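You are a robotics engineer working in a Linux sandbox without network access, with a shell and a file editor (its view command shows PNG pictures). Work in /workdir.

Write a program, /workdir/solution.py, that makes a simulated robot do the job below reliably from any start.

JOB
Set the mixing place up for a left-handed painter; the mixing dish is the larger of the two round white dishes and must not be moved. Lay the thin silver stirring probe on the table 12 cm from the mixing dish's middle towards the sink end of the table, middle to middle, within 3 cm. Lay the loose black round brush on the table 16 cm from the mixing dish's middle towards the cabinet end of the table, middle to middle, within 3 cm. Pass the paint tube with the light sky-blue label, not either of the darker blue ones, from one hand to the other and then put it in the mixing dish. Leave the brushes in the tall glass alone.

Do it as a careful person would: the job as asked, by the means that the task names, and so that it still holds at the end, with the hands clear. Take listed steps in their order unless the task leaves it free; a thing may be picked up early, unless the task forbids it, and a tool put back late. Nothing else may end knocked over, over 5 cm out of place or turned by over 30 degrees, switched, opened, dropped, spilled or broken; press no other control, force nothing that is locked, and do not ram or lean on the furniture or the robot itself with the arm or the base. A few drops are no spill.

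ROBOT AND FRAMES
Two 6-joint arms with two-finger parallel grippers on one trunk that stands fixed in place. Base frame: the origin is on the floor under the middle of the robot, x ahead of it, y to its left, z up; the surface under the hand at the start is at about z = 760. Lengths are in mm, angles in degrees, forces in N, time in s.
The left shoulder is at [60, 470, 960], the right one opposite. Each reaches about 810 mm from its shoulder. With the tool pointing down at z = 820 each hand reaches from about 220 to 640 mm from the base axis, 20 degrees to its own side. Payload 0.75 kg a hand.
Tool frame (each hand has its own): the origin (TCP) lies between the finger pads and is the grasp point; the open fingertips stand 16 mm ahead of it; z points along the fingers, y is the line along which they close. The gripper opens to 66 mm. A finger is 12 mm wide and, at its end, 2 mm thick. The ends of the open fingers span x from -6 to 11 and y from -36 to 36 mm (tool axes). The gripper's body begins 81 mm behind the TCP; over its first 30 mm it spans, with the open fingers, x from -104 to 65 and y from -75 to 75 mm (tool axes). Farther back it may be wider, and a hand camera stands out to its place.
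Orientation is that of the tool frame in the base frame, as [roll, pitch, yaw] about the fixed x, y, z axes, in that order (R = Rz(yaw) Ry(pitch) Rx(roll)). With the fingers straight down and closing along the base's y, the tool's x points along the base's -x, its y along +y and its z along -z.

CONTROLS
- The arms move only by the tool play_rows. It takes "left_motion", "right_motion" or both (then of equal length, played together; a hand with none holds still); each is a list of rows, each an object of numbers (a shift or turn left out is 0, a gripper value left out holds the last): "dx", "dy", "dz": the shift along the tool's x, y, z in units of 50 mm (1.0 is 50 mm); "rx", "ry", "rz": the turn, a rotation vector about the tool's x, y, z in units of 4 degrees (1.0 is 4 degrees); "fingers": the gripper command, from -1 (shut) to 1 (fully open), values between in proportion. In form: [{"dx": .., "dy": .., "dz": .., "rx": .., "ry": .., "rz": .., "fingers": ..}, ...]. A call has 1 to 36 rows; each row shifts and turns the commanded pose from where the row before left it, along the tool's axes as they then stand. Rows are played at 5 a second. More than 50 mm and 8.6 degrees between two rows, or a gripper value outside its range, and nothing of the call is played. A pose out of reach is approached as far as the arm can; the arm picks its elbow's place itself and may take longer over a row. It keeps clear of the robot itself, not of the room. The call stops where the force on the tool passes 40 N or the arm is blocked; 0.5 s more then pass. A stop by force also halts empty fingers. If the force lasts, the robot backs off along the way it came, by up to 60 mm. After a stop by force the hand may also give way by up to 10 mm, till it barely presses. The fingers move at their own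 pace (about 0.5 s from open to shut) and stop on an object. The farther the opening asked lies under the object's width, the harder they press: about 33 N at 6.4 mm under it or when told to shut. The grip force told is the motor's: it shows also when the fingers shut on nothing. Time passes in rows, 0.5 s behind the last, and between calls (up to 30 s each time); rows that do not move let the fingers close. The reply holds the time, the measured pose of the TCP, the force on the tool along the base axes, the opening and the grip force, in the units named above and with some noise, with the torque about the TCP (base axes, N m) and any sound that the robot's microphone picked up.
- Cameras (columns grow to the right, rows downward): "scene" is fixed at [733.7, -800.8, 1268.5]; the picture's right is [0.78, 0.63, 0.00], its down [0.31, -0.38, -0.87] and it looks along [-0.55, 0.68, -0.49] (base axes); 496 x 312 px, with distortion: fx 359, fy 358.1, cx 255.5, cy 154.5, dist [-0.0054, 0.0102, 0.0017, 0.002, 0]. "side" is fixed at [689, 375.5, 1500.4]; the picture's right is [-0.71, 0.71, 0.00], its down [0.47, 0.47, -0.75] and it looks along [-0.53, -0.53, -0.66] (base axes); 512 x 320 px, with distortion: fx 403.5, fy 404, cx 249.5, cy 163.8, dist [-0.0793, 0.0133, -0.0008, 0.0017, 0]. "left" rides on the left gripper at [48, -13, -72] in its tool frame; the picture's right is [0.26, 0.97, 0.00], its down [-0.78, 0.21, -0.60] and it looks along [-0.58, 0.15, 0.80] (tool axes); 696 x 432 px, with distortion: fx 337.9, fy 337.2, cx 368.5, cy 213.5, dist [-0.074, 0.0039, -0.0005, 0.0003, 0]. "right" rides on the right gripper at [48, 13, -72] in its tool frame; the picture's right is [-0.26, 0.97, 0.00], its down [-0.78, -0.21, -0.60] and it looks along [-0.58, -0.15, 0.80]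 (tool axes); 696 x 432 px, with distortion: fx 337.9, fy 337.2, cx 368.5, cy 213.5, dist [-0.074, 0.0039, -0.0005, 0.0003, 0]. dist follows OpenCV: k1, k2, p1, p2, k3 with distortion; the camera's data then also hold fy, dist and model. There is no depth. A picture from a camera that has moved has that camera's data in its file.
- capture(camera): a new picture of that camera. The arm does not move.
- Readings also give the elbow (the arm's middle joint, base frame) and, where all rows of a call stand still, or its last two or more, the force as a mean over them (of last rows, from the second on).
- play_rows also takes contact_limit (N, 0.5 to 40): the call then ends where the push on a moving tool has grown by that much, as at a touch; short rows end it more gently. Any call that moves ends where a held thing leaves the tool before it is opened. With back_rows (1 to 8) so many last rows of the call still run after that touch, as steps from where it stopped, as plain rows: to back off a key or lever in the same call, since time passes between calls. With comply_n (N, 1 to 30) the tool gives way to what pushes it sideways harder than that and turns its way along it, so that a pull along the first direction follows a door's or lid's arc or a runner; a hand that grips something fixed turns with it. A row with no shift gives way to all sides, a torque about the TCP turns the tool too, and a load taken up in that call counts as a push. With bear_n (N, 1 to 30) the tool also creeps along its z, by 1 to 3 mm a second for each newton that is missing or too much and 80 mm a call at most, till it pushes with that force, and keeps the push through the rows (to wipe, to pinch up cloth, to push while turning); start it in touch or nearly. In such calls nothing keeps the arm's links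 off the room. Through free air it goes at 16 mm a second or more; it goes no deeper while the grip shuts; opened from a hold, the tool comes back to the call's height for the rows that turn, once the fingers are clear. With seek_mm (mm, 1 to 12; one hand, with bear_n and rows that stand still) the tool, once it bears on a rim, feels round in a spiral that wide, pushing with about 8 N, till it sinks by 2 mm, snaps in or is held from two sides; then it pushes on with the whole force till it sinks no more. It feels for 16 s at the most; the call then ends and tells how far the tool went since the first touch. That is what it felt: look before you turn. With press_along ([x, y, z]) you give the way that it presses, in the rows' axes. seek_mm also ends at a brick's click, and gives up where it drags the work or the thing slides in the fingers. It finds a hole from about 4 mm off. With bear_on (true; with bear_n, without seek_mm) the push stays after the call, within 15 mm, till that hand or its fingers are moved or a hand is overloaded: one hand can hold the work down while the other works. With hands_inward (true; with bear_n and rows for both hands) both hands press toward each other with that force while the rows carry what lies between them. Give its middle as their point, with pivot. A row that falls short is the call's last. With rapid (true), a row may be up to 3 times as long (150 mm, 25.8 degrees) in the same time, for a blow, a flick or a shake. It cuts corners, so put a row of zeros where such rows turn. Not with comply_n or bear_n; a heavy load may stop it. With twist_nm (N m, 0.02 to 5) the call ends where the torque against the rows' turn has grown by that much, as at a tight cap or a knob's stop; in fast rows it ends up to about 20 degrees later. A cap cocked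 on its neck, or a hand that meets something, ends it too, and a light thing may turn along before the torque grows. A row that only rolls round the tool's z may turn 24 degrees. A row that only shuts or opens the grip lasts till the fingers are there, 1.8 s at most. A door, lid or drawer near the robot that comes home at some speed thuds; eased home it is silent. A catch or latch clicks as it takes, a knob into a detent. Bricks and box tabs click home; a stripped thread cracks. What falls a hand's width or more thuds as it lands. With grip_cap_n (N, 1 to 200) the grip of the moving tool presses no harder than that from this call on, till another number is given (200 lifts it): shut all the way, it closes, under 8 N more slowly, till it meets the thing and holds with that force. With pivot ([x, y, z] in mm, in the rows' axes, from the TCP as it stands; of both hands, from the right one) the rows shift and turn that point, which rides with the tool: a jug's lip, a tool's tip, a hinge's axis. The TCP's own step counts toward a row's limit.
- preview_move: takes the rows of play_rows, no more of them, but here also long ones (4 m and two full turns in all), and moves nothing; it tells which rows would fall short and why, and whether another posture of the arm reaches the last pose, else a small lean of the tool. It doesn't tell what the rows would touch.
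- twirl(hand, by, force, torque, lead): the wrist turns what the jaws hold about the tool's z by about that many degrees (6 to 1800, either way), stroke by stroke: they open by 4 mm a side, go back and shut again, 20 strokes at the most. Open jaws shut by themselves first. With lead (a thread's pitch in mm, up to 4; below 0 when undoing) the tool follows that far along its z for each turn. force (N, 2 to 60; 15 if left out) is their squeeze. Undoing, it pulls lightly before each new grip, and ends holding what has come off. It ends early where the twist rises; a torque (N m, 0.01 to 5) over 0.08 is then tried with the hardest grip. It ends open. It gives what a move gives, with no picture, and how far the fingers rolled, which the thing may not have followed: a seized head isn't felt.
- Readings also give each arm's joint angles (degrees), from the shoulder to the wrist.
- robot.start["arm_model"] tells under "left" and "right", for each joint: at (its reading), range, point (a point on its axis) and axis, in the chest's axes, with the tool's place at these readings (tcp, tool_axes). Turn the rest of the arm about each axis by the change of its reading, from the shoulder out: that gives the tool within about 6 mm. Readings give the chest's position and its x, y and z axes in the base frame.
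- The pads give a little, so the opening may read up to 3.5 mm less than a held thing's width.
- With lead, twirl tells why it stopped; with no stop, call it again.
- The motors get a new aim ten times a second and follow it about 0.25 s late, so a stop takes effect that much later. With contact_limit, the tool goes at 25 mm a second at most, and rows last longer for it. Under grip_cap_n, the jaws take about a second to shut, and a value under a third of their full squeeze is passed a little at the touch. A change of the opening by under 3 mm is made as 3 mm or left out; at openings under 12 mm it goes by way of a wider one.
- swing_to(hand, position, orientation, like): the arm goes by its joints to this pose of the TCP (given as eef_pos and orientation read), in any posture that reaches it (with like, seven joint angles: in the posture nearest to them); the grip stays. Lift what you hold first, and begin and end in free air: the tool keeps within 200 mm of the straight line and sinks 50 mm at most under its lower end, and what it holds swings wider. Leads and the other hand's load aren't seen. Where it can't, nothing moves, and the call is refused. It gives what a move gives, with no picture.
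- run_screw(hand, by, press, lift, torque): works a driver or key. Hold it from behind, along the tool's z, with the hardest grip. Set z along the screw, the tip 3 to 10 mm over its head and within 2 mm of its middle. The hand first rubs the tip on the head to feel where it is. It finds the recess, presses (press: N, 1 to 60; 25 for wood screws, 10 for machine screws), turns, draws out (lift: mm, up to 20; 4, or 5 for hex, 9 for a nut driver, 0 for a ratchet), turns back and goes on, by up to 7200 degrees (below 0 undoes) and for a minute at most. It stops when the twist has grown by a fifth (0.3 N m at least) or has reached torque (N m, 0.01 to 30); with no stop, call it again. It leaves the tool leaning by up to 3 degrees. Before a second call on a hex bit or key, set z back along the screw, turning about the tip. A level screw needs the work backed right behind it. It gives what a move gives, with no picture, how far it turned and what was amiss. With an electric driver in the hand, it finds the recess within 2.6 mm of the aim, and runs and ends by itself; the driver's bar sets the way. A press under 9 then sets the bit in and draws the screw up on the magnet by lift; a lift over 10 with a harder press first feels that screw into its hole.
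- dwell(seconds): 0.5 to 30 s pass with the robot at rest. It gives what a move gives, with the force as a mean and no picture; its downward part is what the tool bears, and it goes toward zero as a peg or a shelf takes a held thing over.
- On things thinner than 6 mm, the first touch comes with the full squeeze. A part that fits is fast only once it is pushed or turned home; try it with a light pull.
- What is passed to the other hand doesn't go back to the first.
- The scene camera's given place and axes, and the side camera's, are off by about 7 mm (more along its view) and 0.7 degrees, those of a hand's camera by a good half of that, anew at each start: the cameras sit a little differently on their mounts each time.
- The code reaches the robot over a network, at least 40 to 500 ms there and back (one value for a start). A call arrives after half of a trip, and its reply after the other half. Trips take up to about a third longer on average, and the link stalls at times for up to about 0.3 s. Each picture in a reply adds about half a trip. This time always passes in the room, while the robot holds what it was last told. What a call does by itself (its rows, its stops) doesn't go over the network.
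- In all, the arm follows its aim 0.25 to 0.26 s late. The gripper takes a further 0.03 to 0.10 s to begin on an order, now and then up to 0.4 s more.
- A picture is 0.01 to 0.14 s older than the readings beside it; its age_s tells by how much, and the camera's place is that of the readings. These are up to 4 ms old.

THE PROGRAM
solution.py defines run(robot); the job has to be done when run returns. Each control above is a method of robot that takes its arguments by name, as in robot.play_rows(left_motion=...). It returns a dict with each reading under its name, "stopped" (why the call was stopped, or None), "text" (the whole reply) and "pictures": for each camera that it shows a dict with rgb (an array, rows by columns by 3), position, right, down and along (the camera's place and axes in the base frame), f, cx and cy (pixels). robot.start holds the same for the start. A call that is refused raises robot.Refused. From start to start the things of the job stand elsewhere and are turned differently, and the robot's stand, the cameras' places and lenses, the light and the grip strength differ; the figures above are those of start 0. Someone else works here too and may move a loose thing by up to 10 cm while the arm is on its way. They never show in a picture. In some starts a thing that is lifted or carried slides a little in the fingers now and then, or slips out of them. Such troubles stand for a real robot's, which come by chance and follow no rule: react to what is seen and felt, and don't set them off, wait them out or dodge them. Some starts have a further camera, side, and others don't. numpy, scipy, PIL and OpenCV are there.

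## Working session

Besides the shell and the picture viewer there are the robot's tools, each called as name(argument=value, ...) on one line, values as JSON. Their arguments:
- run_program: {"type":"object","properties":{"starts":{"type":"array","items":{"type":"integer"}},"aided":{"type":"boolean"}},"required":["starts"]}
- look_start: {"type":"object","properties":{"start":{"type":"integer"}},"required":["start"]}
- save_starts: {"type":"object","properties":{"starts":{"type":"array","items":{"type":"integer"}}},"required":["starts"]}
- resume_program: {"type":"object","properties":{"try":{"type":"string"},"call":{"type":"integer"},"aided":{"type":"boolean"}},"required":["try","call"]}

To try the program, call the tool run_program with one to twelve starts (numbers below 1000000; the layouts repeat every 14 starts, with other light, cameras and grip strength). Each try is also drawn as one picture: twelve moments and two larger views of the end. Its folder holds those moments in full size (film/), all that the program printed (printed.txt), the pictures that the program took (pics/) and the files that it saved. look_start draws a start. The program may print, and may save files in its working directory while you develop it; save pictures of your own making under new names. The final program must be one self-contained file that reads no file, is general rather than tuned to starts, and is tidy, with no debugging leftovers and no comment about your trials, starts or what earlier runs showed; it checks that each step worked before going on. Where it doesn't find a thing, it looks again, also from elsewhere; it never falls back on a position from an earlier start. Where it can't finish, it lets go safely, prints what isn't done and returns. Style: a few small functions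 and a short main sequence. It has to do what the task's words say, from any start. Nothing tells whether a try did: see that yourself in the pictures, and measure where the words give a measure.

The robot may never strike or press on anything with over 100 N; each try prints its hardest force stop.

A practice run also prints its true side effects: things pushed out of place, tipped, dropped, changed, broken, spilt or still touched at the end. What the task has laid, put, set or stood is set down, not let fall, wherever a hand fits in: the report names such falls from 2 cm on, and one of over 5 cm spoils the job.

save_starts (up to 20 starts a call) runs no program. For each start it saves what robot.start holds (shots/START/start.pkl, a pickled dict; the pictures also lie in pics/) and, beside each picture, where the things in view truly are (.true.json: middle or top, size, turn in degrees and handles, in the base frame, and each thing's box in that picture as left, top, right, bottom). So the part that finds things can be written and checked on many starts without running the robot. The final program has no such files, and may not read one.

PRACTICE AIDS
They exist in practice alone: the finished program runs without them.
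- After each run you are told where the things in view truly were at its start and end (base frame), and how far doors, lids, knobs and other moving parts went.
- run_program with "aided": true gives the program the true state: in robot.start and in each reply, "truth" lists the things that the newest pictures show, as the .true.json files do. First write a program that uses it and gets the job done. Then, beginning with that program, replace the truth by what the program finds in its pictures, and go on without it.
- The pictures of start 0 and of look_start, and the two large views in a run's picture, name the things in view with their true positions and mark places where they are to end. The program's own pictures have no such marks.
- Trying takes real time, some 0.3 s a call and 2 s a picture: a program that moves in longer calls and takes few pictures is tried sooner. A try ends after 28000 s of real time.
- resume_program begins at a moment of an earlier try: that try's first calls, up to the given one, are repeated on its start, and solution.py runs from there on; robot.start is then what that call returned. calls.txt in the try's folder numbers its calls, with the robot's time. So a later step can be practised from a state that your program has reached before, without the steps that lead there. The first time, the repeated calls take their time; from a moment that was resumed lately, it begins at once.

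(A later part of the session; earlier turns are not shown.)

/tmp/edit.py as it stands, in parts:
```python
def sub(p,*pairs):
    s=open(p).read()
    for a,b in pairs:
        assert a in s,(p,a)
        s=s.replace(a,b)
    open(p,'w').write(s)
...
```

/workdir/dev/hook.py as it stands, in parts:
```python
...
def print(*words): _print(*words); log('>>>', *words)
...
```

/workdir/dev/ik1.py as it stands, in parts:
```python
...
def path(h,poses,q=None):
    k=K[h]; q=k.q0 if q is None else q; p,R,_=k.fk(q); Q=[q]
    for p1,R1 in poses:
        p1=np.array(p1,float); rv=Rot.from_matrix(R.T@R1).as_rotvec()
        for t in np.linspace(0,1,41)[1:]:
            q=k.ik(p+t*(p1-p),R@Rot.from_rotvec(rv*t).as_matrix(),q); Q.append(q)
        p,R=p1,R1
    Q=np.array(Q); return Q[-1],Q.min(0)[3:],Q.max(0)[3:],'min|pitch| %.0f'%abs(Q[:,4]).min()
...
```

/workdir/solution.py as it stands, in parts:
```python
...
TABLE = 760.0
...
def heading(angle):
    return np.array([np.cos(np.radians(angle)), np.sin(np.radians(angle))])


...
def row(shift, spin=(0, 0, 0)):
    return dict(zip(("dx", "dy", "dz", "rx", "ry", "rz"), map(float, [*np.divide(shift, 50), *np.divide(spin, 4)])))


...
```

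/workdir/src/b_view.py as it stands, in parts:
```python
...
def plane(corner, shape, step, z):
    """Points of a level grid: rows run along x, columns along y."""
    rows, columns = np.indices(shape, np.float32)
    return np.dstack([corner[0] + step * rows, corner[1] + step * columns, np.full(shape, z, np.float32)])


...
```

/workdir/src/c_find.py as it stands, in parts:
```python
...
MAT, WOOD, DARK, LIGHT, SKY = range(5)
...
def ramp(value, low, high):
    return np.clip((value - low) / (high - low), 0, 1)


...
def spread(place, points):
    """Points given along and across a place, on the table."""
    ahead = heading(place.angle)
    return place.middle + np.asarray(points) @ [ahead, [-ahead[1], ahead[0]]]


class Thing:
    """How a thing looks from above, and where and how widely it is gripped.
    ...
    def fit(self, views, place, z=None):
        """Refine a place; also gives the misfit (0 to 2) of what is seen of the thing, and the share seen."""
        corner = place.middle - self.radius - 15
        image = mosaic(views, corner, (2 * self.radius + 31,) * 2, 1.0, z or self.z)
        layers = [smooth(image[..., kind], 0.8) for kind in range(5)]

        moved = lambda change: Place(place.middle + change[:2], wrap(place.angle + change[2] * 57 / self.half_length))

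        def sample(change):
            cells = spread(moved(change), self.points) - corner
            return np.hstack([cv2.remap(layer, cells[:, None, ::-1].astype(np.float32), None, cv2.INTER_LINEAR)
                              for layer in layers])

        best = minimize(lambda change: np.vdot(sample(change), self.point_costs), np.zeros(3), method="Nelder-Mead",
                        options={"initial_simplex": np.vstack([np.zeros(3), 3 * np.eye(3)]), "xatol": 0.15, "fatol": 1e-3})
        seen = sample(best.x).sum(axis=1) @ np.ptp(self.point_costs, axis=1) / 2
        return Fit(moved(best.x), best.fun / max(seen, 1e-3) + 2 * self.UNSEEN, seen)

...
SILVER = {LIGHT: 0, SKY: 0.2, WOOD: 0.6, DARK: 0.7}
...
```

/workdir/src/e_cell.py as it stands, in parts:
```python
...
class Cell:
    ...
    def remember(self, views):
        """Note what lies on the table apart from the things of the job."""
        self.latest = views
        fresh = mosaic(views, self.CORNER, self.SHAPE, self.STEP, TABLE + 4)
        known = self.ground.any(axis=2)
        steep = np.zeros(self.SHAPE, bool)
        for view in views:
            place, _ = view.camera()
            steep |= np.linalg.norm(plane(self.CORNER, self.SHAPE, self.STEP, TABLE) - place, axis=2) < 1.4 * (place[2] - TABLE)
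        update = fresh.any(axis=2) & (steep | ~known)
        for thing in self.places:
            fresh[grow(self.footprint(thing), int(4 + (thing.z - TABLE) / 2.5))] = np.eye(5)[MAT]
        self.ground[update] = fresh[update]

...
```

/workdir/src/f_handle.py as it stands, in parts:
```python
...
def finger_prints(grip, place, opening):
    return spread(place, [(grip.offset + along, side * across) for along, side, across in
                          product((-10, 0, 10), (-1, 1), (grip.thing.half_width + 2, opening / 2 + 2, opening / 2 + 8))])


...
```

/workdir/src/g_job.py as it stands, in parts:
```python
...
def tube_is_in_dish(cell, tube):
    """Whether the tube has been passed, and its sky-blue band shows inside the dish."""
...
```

```bash
cd /workdir; sed -n 800,1143p solution.py
```

```text
        return np.inf
    return max(0, stretch - 550) / 8 + max(0, twist - 80) / 12 + abs(lean) / 2


def pick_plans(arm, thing, place, room):
    """Ways for an arm to grip a thing, the best first."""
    plans = []
    for offset, flip, tilt in product(thing.grips, (0, 180), (0, -12, 12, -24, 24, 35)):
        grip = Grip(thing, offset, flip, tilt)
        cost = awkwardness(arm, grip, place)
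        if cost < np.inf:
            cramp = max(0, 8 - room(finger_prints(grip, place, thing.opening)))
            plans.append(Plan(cost + thing.grips[offset] + abs(tilt) / 3 + 1.5 * cramp, arm, grip, place))
    return sorted(plans, key=lambda plan: plan.cost)


def lay_plan(arm, grip, places, room):
    """The best of several (cost, place) to lay a gripped thing on, or None."""
    plans = []
    for cost, place in places:
        strain, lean = min((awkwardness(arm, grip, place, lean), lean) for lean in (0, -7, 7, -14, 14))
        if strain < np.inf:
            cramp = max(0, 10 - room(finger_prints(grip, place, 2 * grip.thing.half_width + 14)))
            plans.append(Plan(cost + strain + cramp, arm, grip, place, lean))
    return min(plans, key=lambda plan: plan.cost, default=None)


def free_places(thing, spots, room):
    """Of (cost, middle) those with room for the thing, as (cost, place), the best first."""
    places = []
    for (cost, middle), angle in product(spots, range(-180, 180, 15)):
        place = Place(middle, angle)
        clear = room(thing.border(place))
        if clear > 4:
            places.append((cost + max(0, 22 - clear) / 2 + min(abs(angle), 40 + abs(wrap(2 * angle)) / 2) / 10, place))
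    return sorted(places, key=lambda entry: entry[0])


def goal_places(thing, goal, room):
    spots = [(0, goal)] + [(radius / 1.5, goal + radius * heading(angle)) for radius in (9, 16) for angle in range(0, 360, 45)]
    return free_places(thing, spots, room)[:120]


def relay_plan(cell, arm):
    """A place for an arm's load where the other arm can take it."""
    grip, thing, taker = arm.load, arm.load.thing, cell.other(arm)
    room = cell.room(thing, [MAT])
    spots = [np.array(spot, float) for spot in product(range(270, 480, 20), range(-140, 141, 20))]
    far = lambda spot: sum(max(0, np.linalg.norm(spot - each.chain.shoulder[:2]) - 545) for each in cell.arms) / 4
    plans = []
    for entry in free_places(thing, [(far(spot) + max(0, 330 - spot[0]) / 10, spot) for spot in spots], room):
        plan = lay_plan(arm, grip, [entry], room)
        taking = plan and pick_plans(taker, thing, plan.place, room)
        if taking:
            plans.append(plan._replace(cost=plan.cost + taking[0].cost))
        if len(plans) > 40:
            break
    return min(plans, key=lambda plan: plan.cost, default=None)


def aside_plan(cell, arm):
    """A place nearby for an arm's load, off the rods' goals."""
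    thing, below = arm.load.thing, arm.pose()[0][:2]
    room = cell.room(thing, [MAT])
    spots = [np.array(spot, float) for spot in product(range(280, 500, 30), range(-600, 160, 30))]
    spots = [(np.linalg.norm(spot - below) / 20, spot) for spot in spots
             if all(np.linalg.norm(spot - cell.goal(rod)) > 75 for rod in GOALS)]
    return lay_plan(arm, arm.load, free_places(thing, spots, room)[:400], room)


def holds(arm, thing):
    return 1.5 < arm.gap() < 2 * thing.half_width + 5


def check_load(arm):
    if not holds(arm, arm.load.thing):
        raise Trouble(f"the {arm.load.thing.name} slipped out")


def pick(cell, plan):
    """Grip a thing, after a last look from just above it, and lift it."""
    arm, grip, thing = plan.arm, plan.grip, plan.grip.thing
    position, axes = hand_pose(grip, plan.place)
    arm.move(position + 80 * UP, axes)
    arm.move(position + 45 * UP, axes, within=8)
    place, misfit, seen = thing.fit([cell.see(arm)], plan.place)
    drift, ahead = place.middle - plan.place.middle, heading(place.angle)
    if misfit > 0.65 or seen < 0.3 or np.linalg.norm(drift) > 15:
        raise Trouble(f"the {thing.name} is no longer where it was")
    position, axes = hand_pose(grip, Place(place.middle - (drift @ ahead) * ahead, place.angle))
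    arm.open(thing.opening)
    if not arm.approach(position + (2 if thing is TUBE else -1.5) * UP, axes, near=5.5):
        raise Trouble(f"something is in the way of the fingers at the {thing.name}")
    arm.open(0)
    if not holds(arm, thing):
        raise Trouble(f"the fingers missed the {thing.name}")
    arm.load = grip
    cell.set_down.discard(thing)
    arm.rise(CARRY)
    check_load(arm)


def fetch(cell, thing, suits=lambda arm, grip: True):
    """Pick a thing up, if possible in a way that suits what follows; gives the arm that holds it."""
    room = cell.room(thing, [MAT, WOOD])
    plans = sorted((plan for arm in cell.arms for plan in pick_plans(arm, thing, cell.places[thing], room)[:24]),
                   key=lambda plan: plan.cost)
    for plan in chain((plan for plan in plans if plan.cost < 30 and suits(plan.arm, plan.grip)), plans):
        cell.stand_by(cell.other(plan.arm))
        if plan.arm.may_go(*hand_pose(plan.grip, plan.place)):
            pick(cell, plan)
            return plan.arm
    raise Trouble(f"the {thing.name} is out of reach")


def carry(plan):
    """Bring the load to just above its place."""
    if not plan:
        raise Trouble("there is no free place in reach")
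    position, axes = hand_pose(plan.grip, plan.place, plan.lean)
    plan.arm.rise(CARRY)
    plan.arm.move(position + (CARRY + 5) * UP, axes, within=15, step=35)
    plan.arm.move(position + (plan.height + HOVER) * UP, axes, within=8, step=25)
    check_load(plan.arm)


def lower(plan):
    """Lower the load onto its place; tells whether it got there."""
    position, axes = hand_pose(plan.grip, plan.place, plan.lean)
    return plan.arm.approach(position + plan.height * UP, axes, near=8)


def release(cell, arm, place):
    arm.open(min(arm.gap() + 12, OPEN))
    if arm.load:
        cell.places[arm.load.thing], arm.load = place, None
    arm.rise(CARRY)
    arm.open(OPEN)


def deliver(cell, plan):
    """Carry a load to a place that depends on the dish's, and set it down if the dish is still seen there."""
    carry(plan)
    cell.watch_dish(cell.other(plan.arm))
    if not lower(plan):
        raise Trouble(f"something lies where the {plan.grip.thing.name} should go")
    check_load(plan.arm)
    release(cell, plan.arm, plan.place)
    cell.set_down.add(plan.grip.thing)


def empty_hands(cell):
    """Lay aside whatever is held, and open and lift the hands."""
    for arm in cell.arms:
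        if arm.load and holds(arm, arm.load.thing):
            cell.stand_by(cell.other(arm))
            plan = aside_plan(cell, arm)
            carry(plan)
            lower(plan)
            release(cell, arm, plan.place)
        elif arm.gap() < OPEN - 3:
            release(cell, arm, Place(np.clip(arm.pose()[0][:2], *WORKPLACE), 0.0))


# ---------------------------------------------------------------- the two rods

def rod_is_laid(cell, rod):
    miss = cell.locate(rod).middle - cell.goal(rod)
    return rod in cell.set_down and np.linalg.norm(miss) < 20


def move_rod(cell, rod):
    """Lay a rod at its goal, or else where the other arm can take it there."""
    for thing in set(cell.places) - {DISH, rod}:
        if np.linalg.norm(thing.border(cell.places[thing]) - cell.goal(rod), axis=1).min() < 16:
            cell.locate(thing)
            fetch(cell, thing)
            return empty_hands(cell)

    def goal_plan(arm, grip):
        """Only the arm on the goal's side of the dish lays a rod there."""
        if arm.side * GOALS[rod] > 0:
            room = cell.room(rod, [MAT])
            return lay_plan(arm, grip, goal_places(rod, cell.goal(rod), room), room)
        return None

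    arm = fetch(cell, rod, goal_plan)
    deliver(cell, goal_plan(arm, arm.load) or relay_plan(cell, arm))


# ---------------------------------------------------------------- the tube

Meeting = namedtuple("Meeting", "giving take turned")

OVER = turn([180, 0, 0])                    # the second hand takes the tube from its other side


def on_frame(grip, middle, frame):
    """The hand's pose on a thing with this middle and these axes."""
    position, axes = gripping(grip, 0)
    return middle + frame @ position, frame @ axes


def held_frame(arm):
    """The middle and the axes of an arm's load."""
    (position, axes), (offset, turned) = arm.pose(), gripping(arm.load, 0)
    frame = axes @ turned.T
    return position - frame @ offset, frame


def backed(pose, distance):
    return pose[0] - distance * pose[1][:, 2], pose[1]


def dish_plan(cell, arm, grip):
    """How an arm lays the tube in the dish, pointing away from its shoulder if it can, or None."""
    dish = cell.places[DISH].middle
    outward = bearing(dish - arm.chain.shoulder[:2]) - grip.flip
    places = [(abs(skew) / 20, Place(dish, outward + skew)) for skew in range(-180, 180, 30)]
    plan = lay_plan(arm, grip, places, lambda points: np.inf)
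    return plan and plan._replace(height=15)


def meeting(cell, giver, grip):
    """Poses for passing the tube, upright over free table and with the hands facing each other, or None."""
    taker, free = cell.other(giver), -np.sign(grip.offset)
    takes = [Grip(TUBE, sum(TUBE.grips) - grip.offset, 180 if free > 0 else 0, tilt, 6) for tilt in (25, 32, 39, 46)]
    plans = [plan for plan in (dish_plan(cell, taker, take) for take in takes) if plan]
    if not plans:
        return None
    take, room = min(plans, key=lambda plan: plan.cost + plan.grip.tilt / 10).grip, cell.room(TUBE, [MAT])
    cost = lambda x, y, yaw, incline: (
        max(0, 60 - room(np.array([[x, y]]))) / 5 + max(0, 120 - np.linalg.norm((x, y) - cell.places[DISH].middle)) / 10
        + abs(x - 370) / 50 + abs(yaw) / 10 + abs(incline - take.tilt / 2) / 10)
    ways = product(range(290, 491, 40), (-50, -90), (0, -20, 20), (0, 12, 24, 36))
    for x, y, yaw, incline in sorted(ways, key=lambda way: cost(*way)):
        _, top, up = (turn([0, 0, yaw]) @ turn([giver.side * incline, 0, 0]) * [1, giver.side, free]).T
        middle, frame = np.array([x, y, TABLE + 165]), np.column_stack([up, np.cross(top, up), top])
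        giving, taking = on_frame(grip, middle, frame), on_frame(take, middle, frame @ OVER)
        position, axes = hand_pose(take, Place(middle[:2], bearing(middle - taker.chain.shoulder) - take.flip))
        poses = [(giver, giving), (giver, backed(giving, 70)), (taker, taking), (taker, backed(taking, 110)),
                 (taker, (position + 100 * UP, axes))]
        if all(arm.reaches(*pose) and pose[1][2, 2] < 0.05 for arm, pose in poses):
            return Meeting(giving, take, poses[-1][1])
    return None


def hand_over(cell, giver, meet):
    """Pass the tube to the other hand."""
    taker = leaving = cell.other(giver)
    giver.rise(120)
    giver.move(*meet.giving, within=4)
    cell.see(giver)
    check_load(giver)
    middle, frame = held_frame(giver)
    position, axes = taking = on_frame(meet.take, middle, frame @ OVER)
    try:
        for distance, within in ((110, 25), (60, 5)):
            taker.move(*backed(taking, distance), within)
            cell.see(taker)
        taker.approach(position, axes, near=3, way=-axes[:, 2])
        taker.open(0)
        if not holds(taker, TUBE):
            raise Trouble("the second hand missed the tube")
        leaving, giver.load, taker.load, cell.receiver = giver, None, meet.take, taker
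    finally:
        leaving.open(OPEN)
        leaving.move(*backed(leaving.pose(), 70), within=15, step=20)
        cell.stand_by(leaving)
    check_load(taker)
    taker.move(*meet.turned)
    cell.see(taker)
    check_load(taker)


def tube_is_in_dish(cell, tube):
    """Whether the tube has been passed, and its sky-blue band shows inside the dish."""
    if cell.receiver:
        last, dish = cell.places[DISH], cell.locate(DISH).middle
        cell.expect_dish(last)
        sky = mosaic(cell.latest, dish - 45, (91, 91), 1.0, TABLE + 20)[..., SKY]
        area = sky[np.hypot(*(np.indices(sky.shape) - 45)) < 42].sum()
        return area > 40
    return False


def move_tube(cell, tube):
    """Pick the tube up, pass it to the other hand unless that is done, and lay it in the dish."""
    cell.locate(tube)
    direct = lambda arm, grip: arm is cell.receiver and dish_plan(cell, arm, grip)
    again = any(direct(plan.arm, plan.grip) for arm in cell.arms
                for plan in pick_plans(arm, tube, cell.places[tube], lambda points: np.inf))
    arm = fetch(cell, tube, direct if again else partial(meeting, cell))
    if not direct(arm, arm.load):
        meet = meeting(cell, arm, arm.load)
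        if not meet:
            return deliver(cell, relay_plan(cell, arm))
        hand_over(cell, arm, meet)
    deliver(cell, dish_plan(cell, cell.receiver, cell.receiver.load))


# ---------------------------------------------------------------- the job

STEPS = [(PROBE, rod_is_laid, move_rod), (BRUSH, rod_is_laid, move_rod), (TUBE, tube_is_in_dish, move_tube)]
GOES = 10


def advance(cell, goes):
    """Have a go at the first step that is not seen to hold; false if there is none left."""
    for thing, is_done, move in STEPS:
        if goes[thing] >= GOES:
            continue
        try:
            empty_hands(cell)
            if DISH not in cell.places:
                cell.locate(DISH)
            if is_done(cell, thing):
                continue
            move(cell, thing)
        except (Trouble, cell.robot.Refused) as trouble:
            print(f"{thing.name}: {trouble}")
            if isinstance(trouble, Lost):
                goes[thing] = GOES
        goes[thing] += 1
        return True
    return False


def withdraw(cell):
    try:
        empty_hands(cell)
        for arm in cell.arms:
            cell.stand_by(arm)
    except (Trouble, cell.robot.Refused) as trouble:
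        print(f"The hands are not clear: {trouble}")


def run(robot):
    cell, goes = Cell(robot), Counter()
    while advance(cell, goes):
        pass
    withdraw(cell)
    undone = [thing.name for thing in goes if goes[thing] >= GOES]
    print("Not seen in place: " + ", ".join(undone) if undone else "The mixing place is set up.")
```

```bash
cd /workdir; cp solution.py /tmp/solution_before_wrap.py; awk 'length>120 {print FILENAME":"FNR": "$0}' src/*.py; cat build.sh; cat /tmp/edit.py
```

```text
src/b_view.py:103:     fit = least_squares(lambda shift: np.r_[(project(shift) - tips).ravel(), shift / 8], np.full(3, 0.5), diff_step=0.05)
src/b_view.py:223:         self.prior = np.block([[self.prior, row[:, :-6].T], [row[:, :-6], row[:, -6:] + np.diag(self.LOOSE_SPREAD ** 2)]])
src/c_find.py:17:     clipped = ramp(raw[..., 2], 228, 242) * ramp(raw[..., 2] - raw[..., 0], 25, 45)     # overexposed, sky blue turns cyan
src/c_find.py:123:                         options={"initial_simplex": np.vstack([np.zeros(3), 3 * np.eye(3)]), "xatol": 0.15, "fatol": 1e-3})
src/c_find.py:148:               [(-91, 42, 0.65, {DARK: 0, LIGHT: 0.45, SKY: 0.45}), (44, 72, 0.15, SILVER), (74, 92, 0.2, {WOOD: 0, LIGHT: 0.4})],
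src/c_find.py:150: TUBE = Thing("sky-blue tube", 8, [(-40, 14.5), (-36, 14.5), (-25, 12), (0, 10.5), (25, 9.5), (27, 6), (32, 6), (33, 8), (40, 8)],
src/c_find.py:151:              [(-40, 0, 0.45, {LIGHT: 0, WOOD: 0.4, SKY: 0.6}), (13, 24, 0.45, {SKY: 0}), (26, 41, 0.1, {LIGHT: 0, WOOD: 0.3, DARK: 0.3})],
src/e_cell.py:12:     SURVEY = {"left": [(300, 110, 960, 0, -15), (280, 0, 930, 0, -5), (290, 60, 960, -45, -10), (300, 160, 960, -60, -15)],
src/e_cell.py:67:             log("survey", thing.name, place and (place.middle, round(place.angle)), [round(float(f.misfit), 2) for f in thing.fits if f.seen > .8])  # DBG
src/e_cell.py:75:         ways = [*product((yaw, outward), (-20, -8, 5, -32), [270]), (outward, 15, 300), (outward, 25, 360), (outward, 30, 450)]
src/e_cell.py:97:                     log("  find", place and (place.middle, round(place.angle)), [(round(float(f.misfit), 2), round(float(f.seen), 2)) for f in thing.fits])  # DBG
src/e_cell.py:143:             steep |= np.linalg.norm(plane(self.CORNER, self.SHAPE, self.STEP, TABLE) - place, axis=2) < 1.4 * (place[2] - TABLE)
src/f_handle.py:28:                           product((-10, 0, 10), (-1, 1), (grip.thing.half_width + 2, opening / 2 + 2, opening / 2 + 8))])
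src/f_handle.py:76:     spots = [(0, goal)] + [(radius / 1.5, goal + radius * heading(angle)) for radius in (9, 16) for angle in range(0, 360, 45)]
#!/bin/bash
# usage: build.sh [final|dev|<file>]
cd /workdir
case "$1" in
 final) cat src/*.py | grep -v '# DBG$' > solution.py;;
 dev) cat src/*.py dev/hook.py > solution.py;;
 *) cat src/*.py "$1" dev/hook.py > solution.py;;
esac
python -c "import ast;ast.parse(open('solution.py').read())"
def sub(p,*pairs):
    s=open(p).read()
    for a,b in pairs:
        assert a in s,(p,a)
        s=s.replace(a,b)
    open(p,'w').write(s)
def between(p,a,b,new):
    s=open(p).read(); i=s.index(a); j=s.index(b,i) if b else len(s); open(p,'w').write(s[:i]+new+s[j:])
```

```bash
cd /workdir; cp -r src /tmp/src_backup; cat > /tmp/wrap.py <<'EOF'
import sys; sys.path.insert(0,'/tmp')
from edit import sub
sub('src/b_view.py',
("""    fit = least_squares(lambda shift: np.r_[(project(shift) - tips).ravel(), shift / 8], np.full(3, 0.5), diff_step=0.05)
""","""    miss = lambda shift: np.r_[(project(shift) - tips).ravel(), shift / 8]
    fit = least_squares(miss, np.full(3, 0.5), diff_step=0.05)
"""),
("""        self.prior = np.block([[self.prior, row[:, :-6].T], [row[:, :-6], row[:, -6:] + np.diag(self.LOOSE_SPREAD ** 2)]])
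""","""        self.prior = np.block([[self.prior, row[:, :-6].T],
                               [row[:, :-6], row[:, -6:] + np.diag(self.LOOSE_SPREAD ** 2)]])
"""))
sub('src/c_find.py',
("""    clipped = ramp(raw[..., 2], 228, 242) * ramp(raw[..., 2] - raw[..., 0], 25, 45)     # overexposed, sky blue turns cyan
""","""    # Overexposed, sky blue turns cyan.
    clipped = ramp(raw[..., 2], 228, 242) * ramp(raw[..., 2] - raw[..., 0], 25, 45)
"""),
("""        best = minimize(lambda change: np.vdot(sample(change), self.point_costs), np.zeros(3), method="Nelder-Mead",
                        options={"initial_simplex": np.vstack([np.zeros(3), 3 * np.eye(3)]), "xatol": 0.15, "fatol": 1e-3})
""","""        options = {"initial_simplex": np.vstack([np.zeros(3), 3 * np.eye(3)]), "xatol": 0.15, "fatol": 1e-3}
        best = minimize(lambda change: np.vdot(sample(change), self.point_costs), np.zeros(3),
                        method="Nelder-Mead", options=options)
"""),
("""(44, 72, 0.15, SILVER), (74, 92, 0.2,""","""(44, 72, 0.15, SILVER),
               (74, 92, 0.2,"""),
("""TUBE = Thing("sky-blue tube", 8, [(-40""","""TUBE = Thing("sky-blue tube", 8,
             [(-40"""),
("""(13, 24, 0.45, {SKY: 0}), (26, 41""","""(13, 24, 0.45, {SKY: 0}),
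              (26, 41"""))
sub('src/e_cell.py',
("""(290, 60, 960, -45, -10), (300, 160""","""(290, 60, 960, -45, -10),
                       (300, 160"""),
("""(-20, -8, 5, -32), [270]), (outward, 15""","""(-20, -8, 5, -32), [270]),
                (outward, 15"""),
("""        steep = np.zeros(self.SHAPE, bool)
""","""        table, steep = plane(self.CORNER, self.SHAPE, self.STEP, TABLE), np.zeros(self.SHAPE, bool)
"""),
("""np.linalg.norm(plane(self.CORNER, self.SHAPE, self.STEP, TABLE) - place, axis=2)""","""np.linalg.norm(table - place, axis=2)"""))
sub('src/f_handle.py',
("""    return spread(place, [(grip.offset + along, side * across) for along, side, across in
                          product((-10, 0, 10), (-1, 1), (grip.thing.half_width + 2, opening / 2 + 2, opening / 2 + 8))])
""","""    reaches = grip.thing.half_width + 2, opening / 2 + 2, opening / 2 + 8
    return spread(place, [(grip.offset + along, side * across)
                          for along, side, across in product((-10, 0, 10), (-1, 1), reaches)])
"""),
("""    spots = [(0, goal)] + [(radius / 1.5, goal + radius * heading(angle)) for radius in (9, 16) for angle in range(0, 360, 45)]
""","""    spots = [(0, goal)] + [(radius / 1.5, goal + radius * heading(angle))
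                           for radius in (9, 16) for angle in range(0, 360, 45)]
"""))
sub('src/g_job.py', ("def tube_is_in_dish(cell, tube):","def tube_is_in_dish(cell, _tube):"))
EOF
python /tmp/wrap.py && grep -n "tube" src/g_job.py | grep -n "DBG"; ./build.sh final; diff /tmp/solution_before_wrap.py solution.py; awk 'length>120' solution.py | wc -l; python -c "import solution; print('imports')"
```

```text
9:123:        log("== tube sky", area)  # DBG
212c212,213
<     fit = least_squares(lambda shift: np.r_[(project(shift) - tips).ravel(), shift / 8], np.full(3, 0.5), diff_step=0.05)
---
>     miss = lambda shift: np.r_[(project(shift) - tips).ravel(), shift / 8]
>     fit = least_squares(miss, np.full(3, 0.5), diff_step=0.05)
332c333,334
<         self.prior = np.block([[self.prior, row[:, :-6].T], [row[:, :-6], row[:, -6:] + np.diag(self.LOOSE_SPREAD ** 2)]])
---
>         self.prior = np.block([[self.prior, row[:, :-6].T],
>                                [row[:, :-6], row[:, -6:] + np.diag(self.LOOSE_SPREAD ** 2)]])
356c358,359
<     clipped = ramp(raw[..., 2], 228, 242) * ramp(raw[..., 2] - raw[..., 0], 25, 45)     # overexposed, sky blue turns cyan
---
>     # Overexposed, sky blue turns cyan.
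>     clipped = ramp(raw[..., 2], 228, 242) * ramp(raw[..., 2] - raw[..., 0], 25, 45)
461,462c464,466
<         best = minimize(lambda change: np.vdot(sample(change), self.point_costs), np.zeros(3), method="Nelder-Mead",
<                         options={"initial_simplex": np.vstack([np.zeros(3), 3 * np.eye(3)]), "xatol": 0.15, "fatol": 1e-3})
---
>         options = {"initial_simplex": np.vstack([np.zeros(3), 3 * np.eye(3)]), "xatol": 0.15, "fatol": 1e-3}
>         best = minimize(lambda change: np.vdot(sample(change), self.point_costs), np.zeros(3),
>                         method="Nelder-Mead", options=options)
486c490,491
<               [(-91, 42, 0.65, {DARK: 0, LIGHT: 0.45, SKY: 0.45}), (44, 72, 0.15, SILVER), (74, 92, 0.2, {WOOD: 0, LIGHT: 0.4})],
---
>               [(-91, 42, 0.65, {DARK: 0, LIGHT: 0.45, SKY: 0.45}), (44, 72, 0.15, SILVER),
>                (74, 92, 0.2, {WOOD: 0, LIGHT: 0.4})],
488,489c493,496
< TUBE = Thing("sky-blue tube", 8, [(-40, 14.5), (-36, 14.5), (-25, 12), (0, 10.5), (25, 9.5), (27, 6), (32, 6), (33, 8), (40, 8)],
<              [(-40, 0, 0.45, {LIGHT: 0, WOOD: 0.4, SKY: 0.6}), (13, 24, 0.45, {SKY: 0}), (26, 41, 0.1, {LIGHT: 0, WOOD: 0.3, DARK: 0.3})],
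---
> TUBE = Thing("sky-blue tube", 8,
>              [(-40, 14.5), (-36, 14.5), (-25, 12), (0, 10.5), (25, 9.5), (27, 6), (32, 6), (33, 8), (40, 8)],
>              [(-40, 0, 0.45, {LIGHT: 0, WOOD: 0.4, SKY: 0.6}), (13, 24, 0.45, {SKY: 0}),
>               (26, 41, 0.1, {LIGHT: 0, WOOD: 0.3, DARK: 0.3})],
621c628,629
<     SURVEY = {"left": [(300, 110, 960, 0, -15), (280, 0, 930, 0, -5), (290, 60, 960, -45, -10), (300, 160, 960, -60, -15)],
---
>     SURVEY = {"left": [(300, 110, 960, 0, -15), (280, 0, 930, 0, -5), (290, 60, 960, -45, -10),
>                        (300, 160, 960, -60, -15)],
682c690,691
<         ways = [*product((yaw, outward), (-20, -8, 5, -32), [270]), (outward, 15, 300), (outward, 25, 360), (outward, 30, 450)]
---
>         ways = [*product((yaw, outward), (-20, -8, 5, -32), [270]),
>                 (outward, 15, 300), (outward, 25, 360), (outward, 30, 450)]
744c753
<         steep = np.zeros(self.SHAPE, bool)
---
>         table, steep = plane(self.CORNER, self.SHAPE, self.STEP, TABLE), np.zeros(self.SHAPE, bool)
747c756
<             steep |= np.linalg.norm(plane(self.CORNER, self.SHAPE, self.STEP, TABLE) - place, axis=2) < 1.4 * (place[2] - TABLE)
---
>             steep |= np.linalg.norm(table - place, axis=2) < 1.4 * (place[2] - TABLE)
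790,791c799,801
<     return spread(place, [(grip.offset + along, side * across) for along, side, across in
<                           product((-10, 0, 10), (-1, 1), (grip.thing.half_width + 2, opening / 2 + 2, opening / 2 + 8))])
---
>     reaches = grip.thing.half_width + 2, opening / 2 + 2, opening / 2 + 8
>     return spread(place, [(grip.offset + along, side * across)
>                           for along, side, across in product((-10, 0, 10), (-1, 1), reaches)])
839c849,850
<     spots = [(0, goal)] + [(radius / 1.5, goal + radius * heading(angle)) for radius in (9, 16) for angle in range(0, 360, 45)]
---
>     spots = [(0, goal)] + [(radius / 1.5, goal + radius * heading(angle))
>                            for radius in (9, 16) for angle in range(0, 360, 45)]
1075c1086
< def tube_is_in_dish(cell, tube):
---
> def tube_is_in_dish(cell, _tube):
0
imports
```

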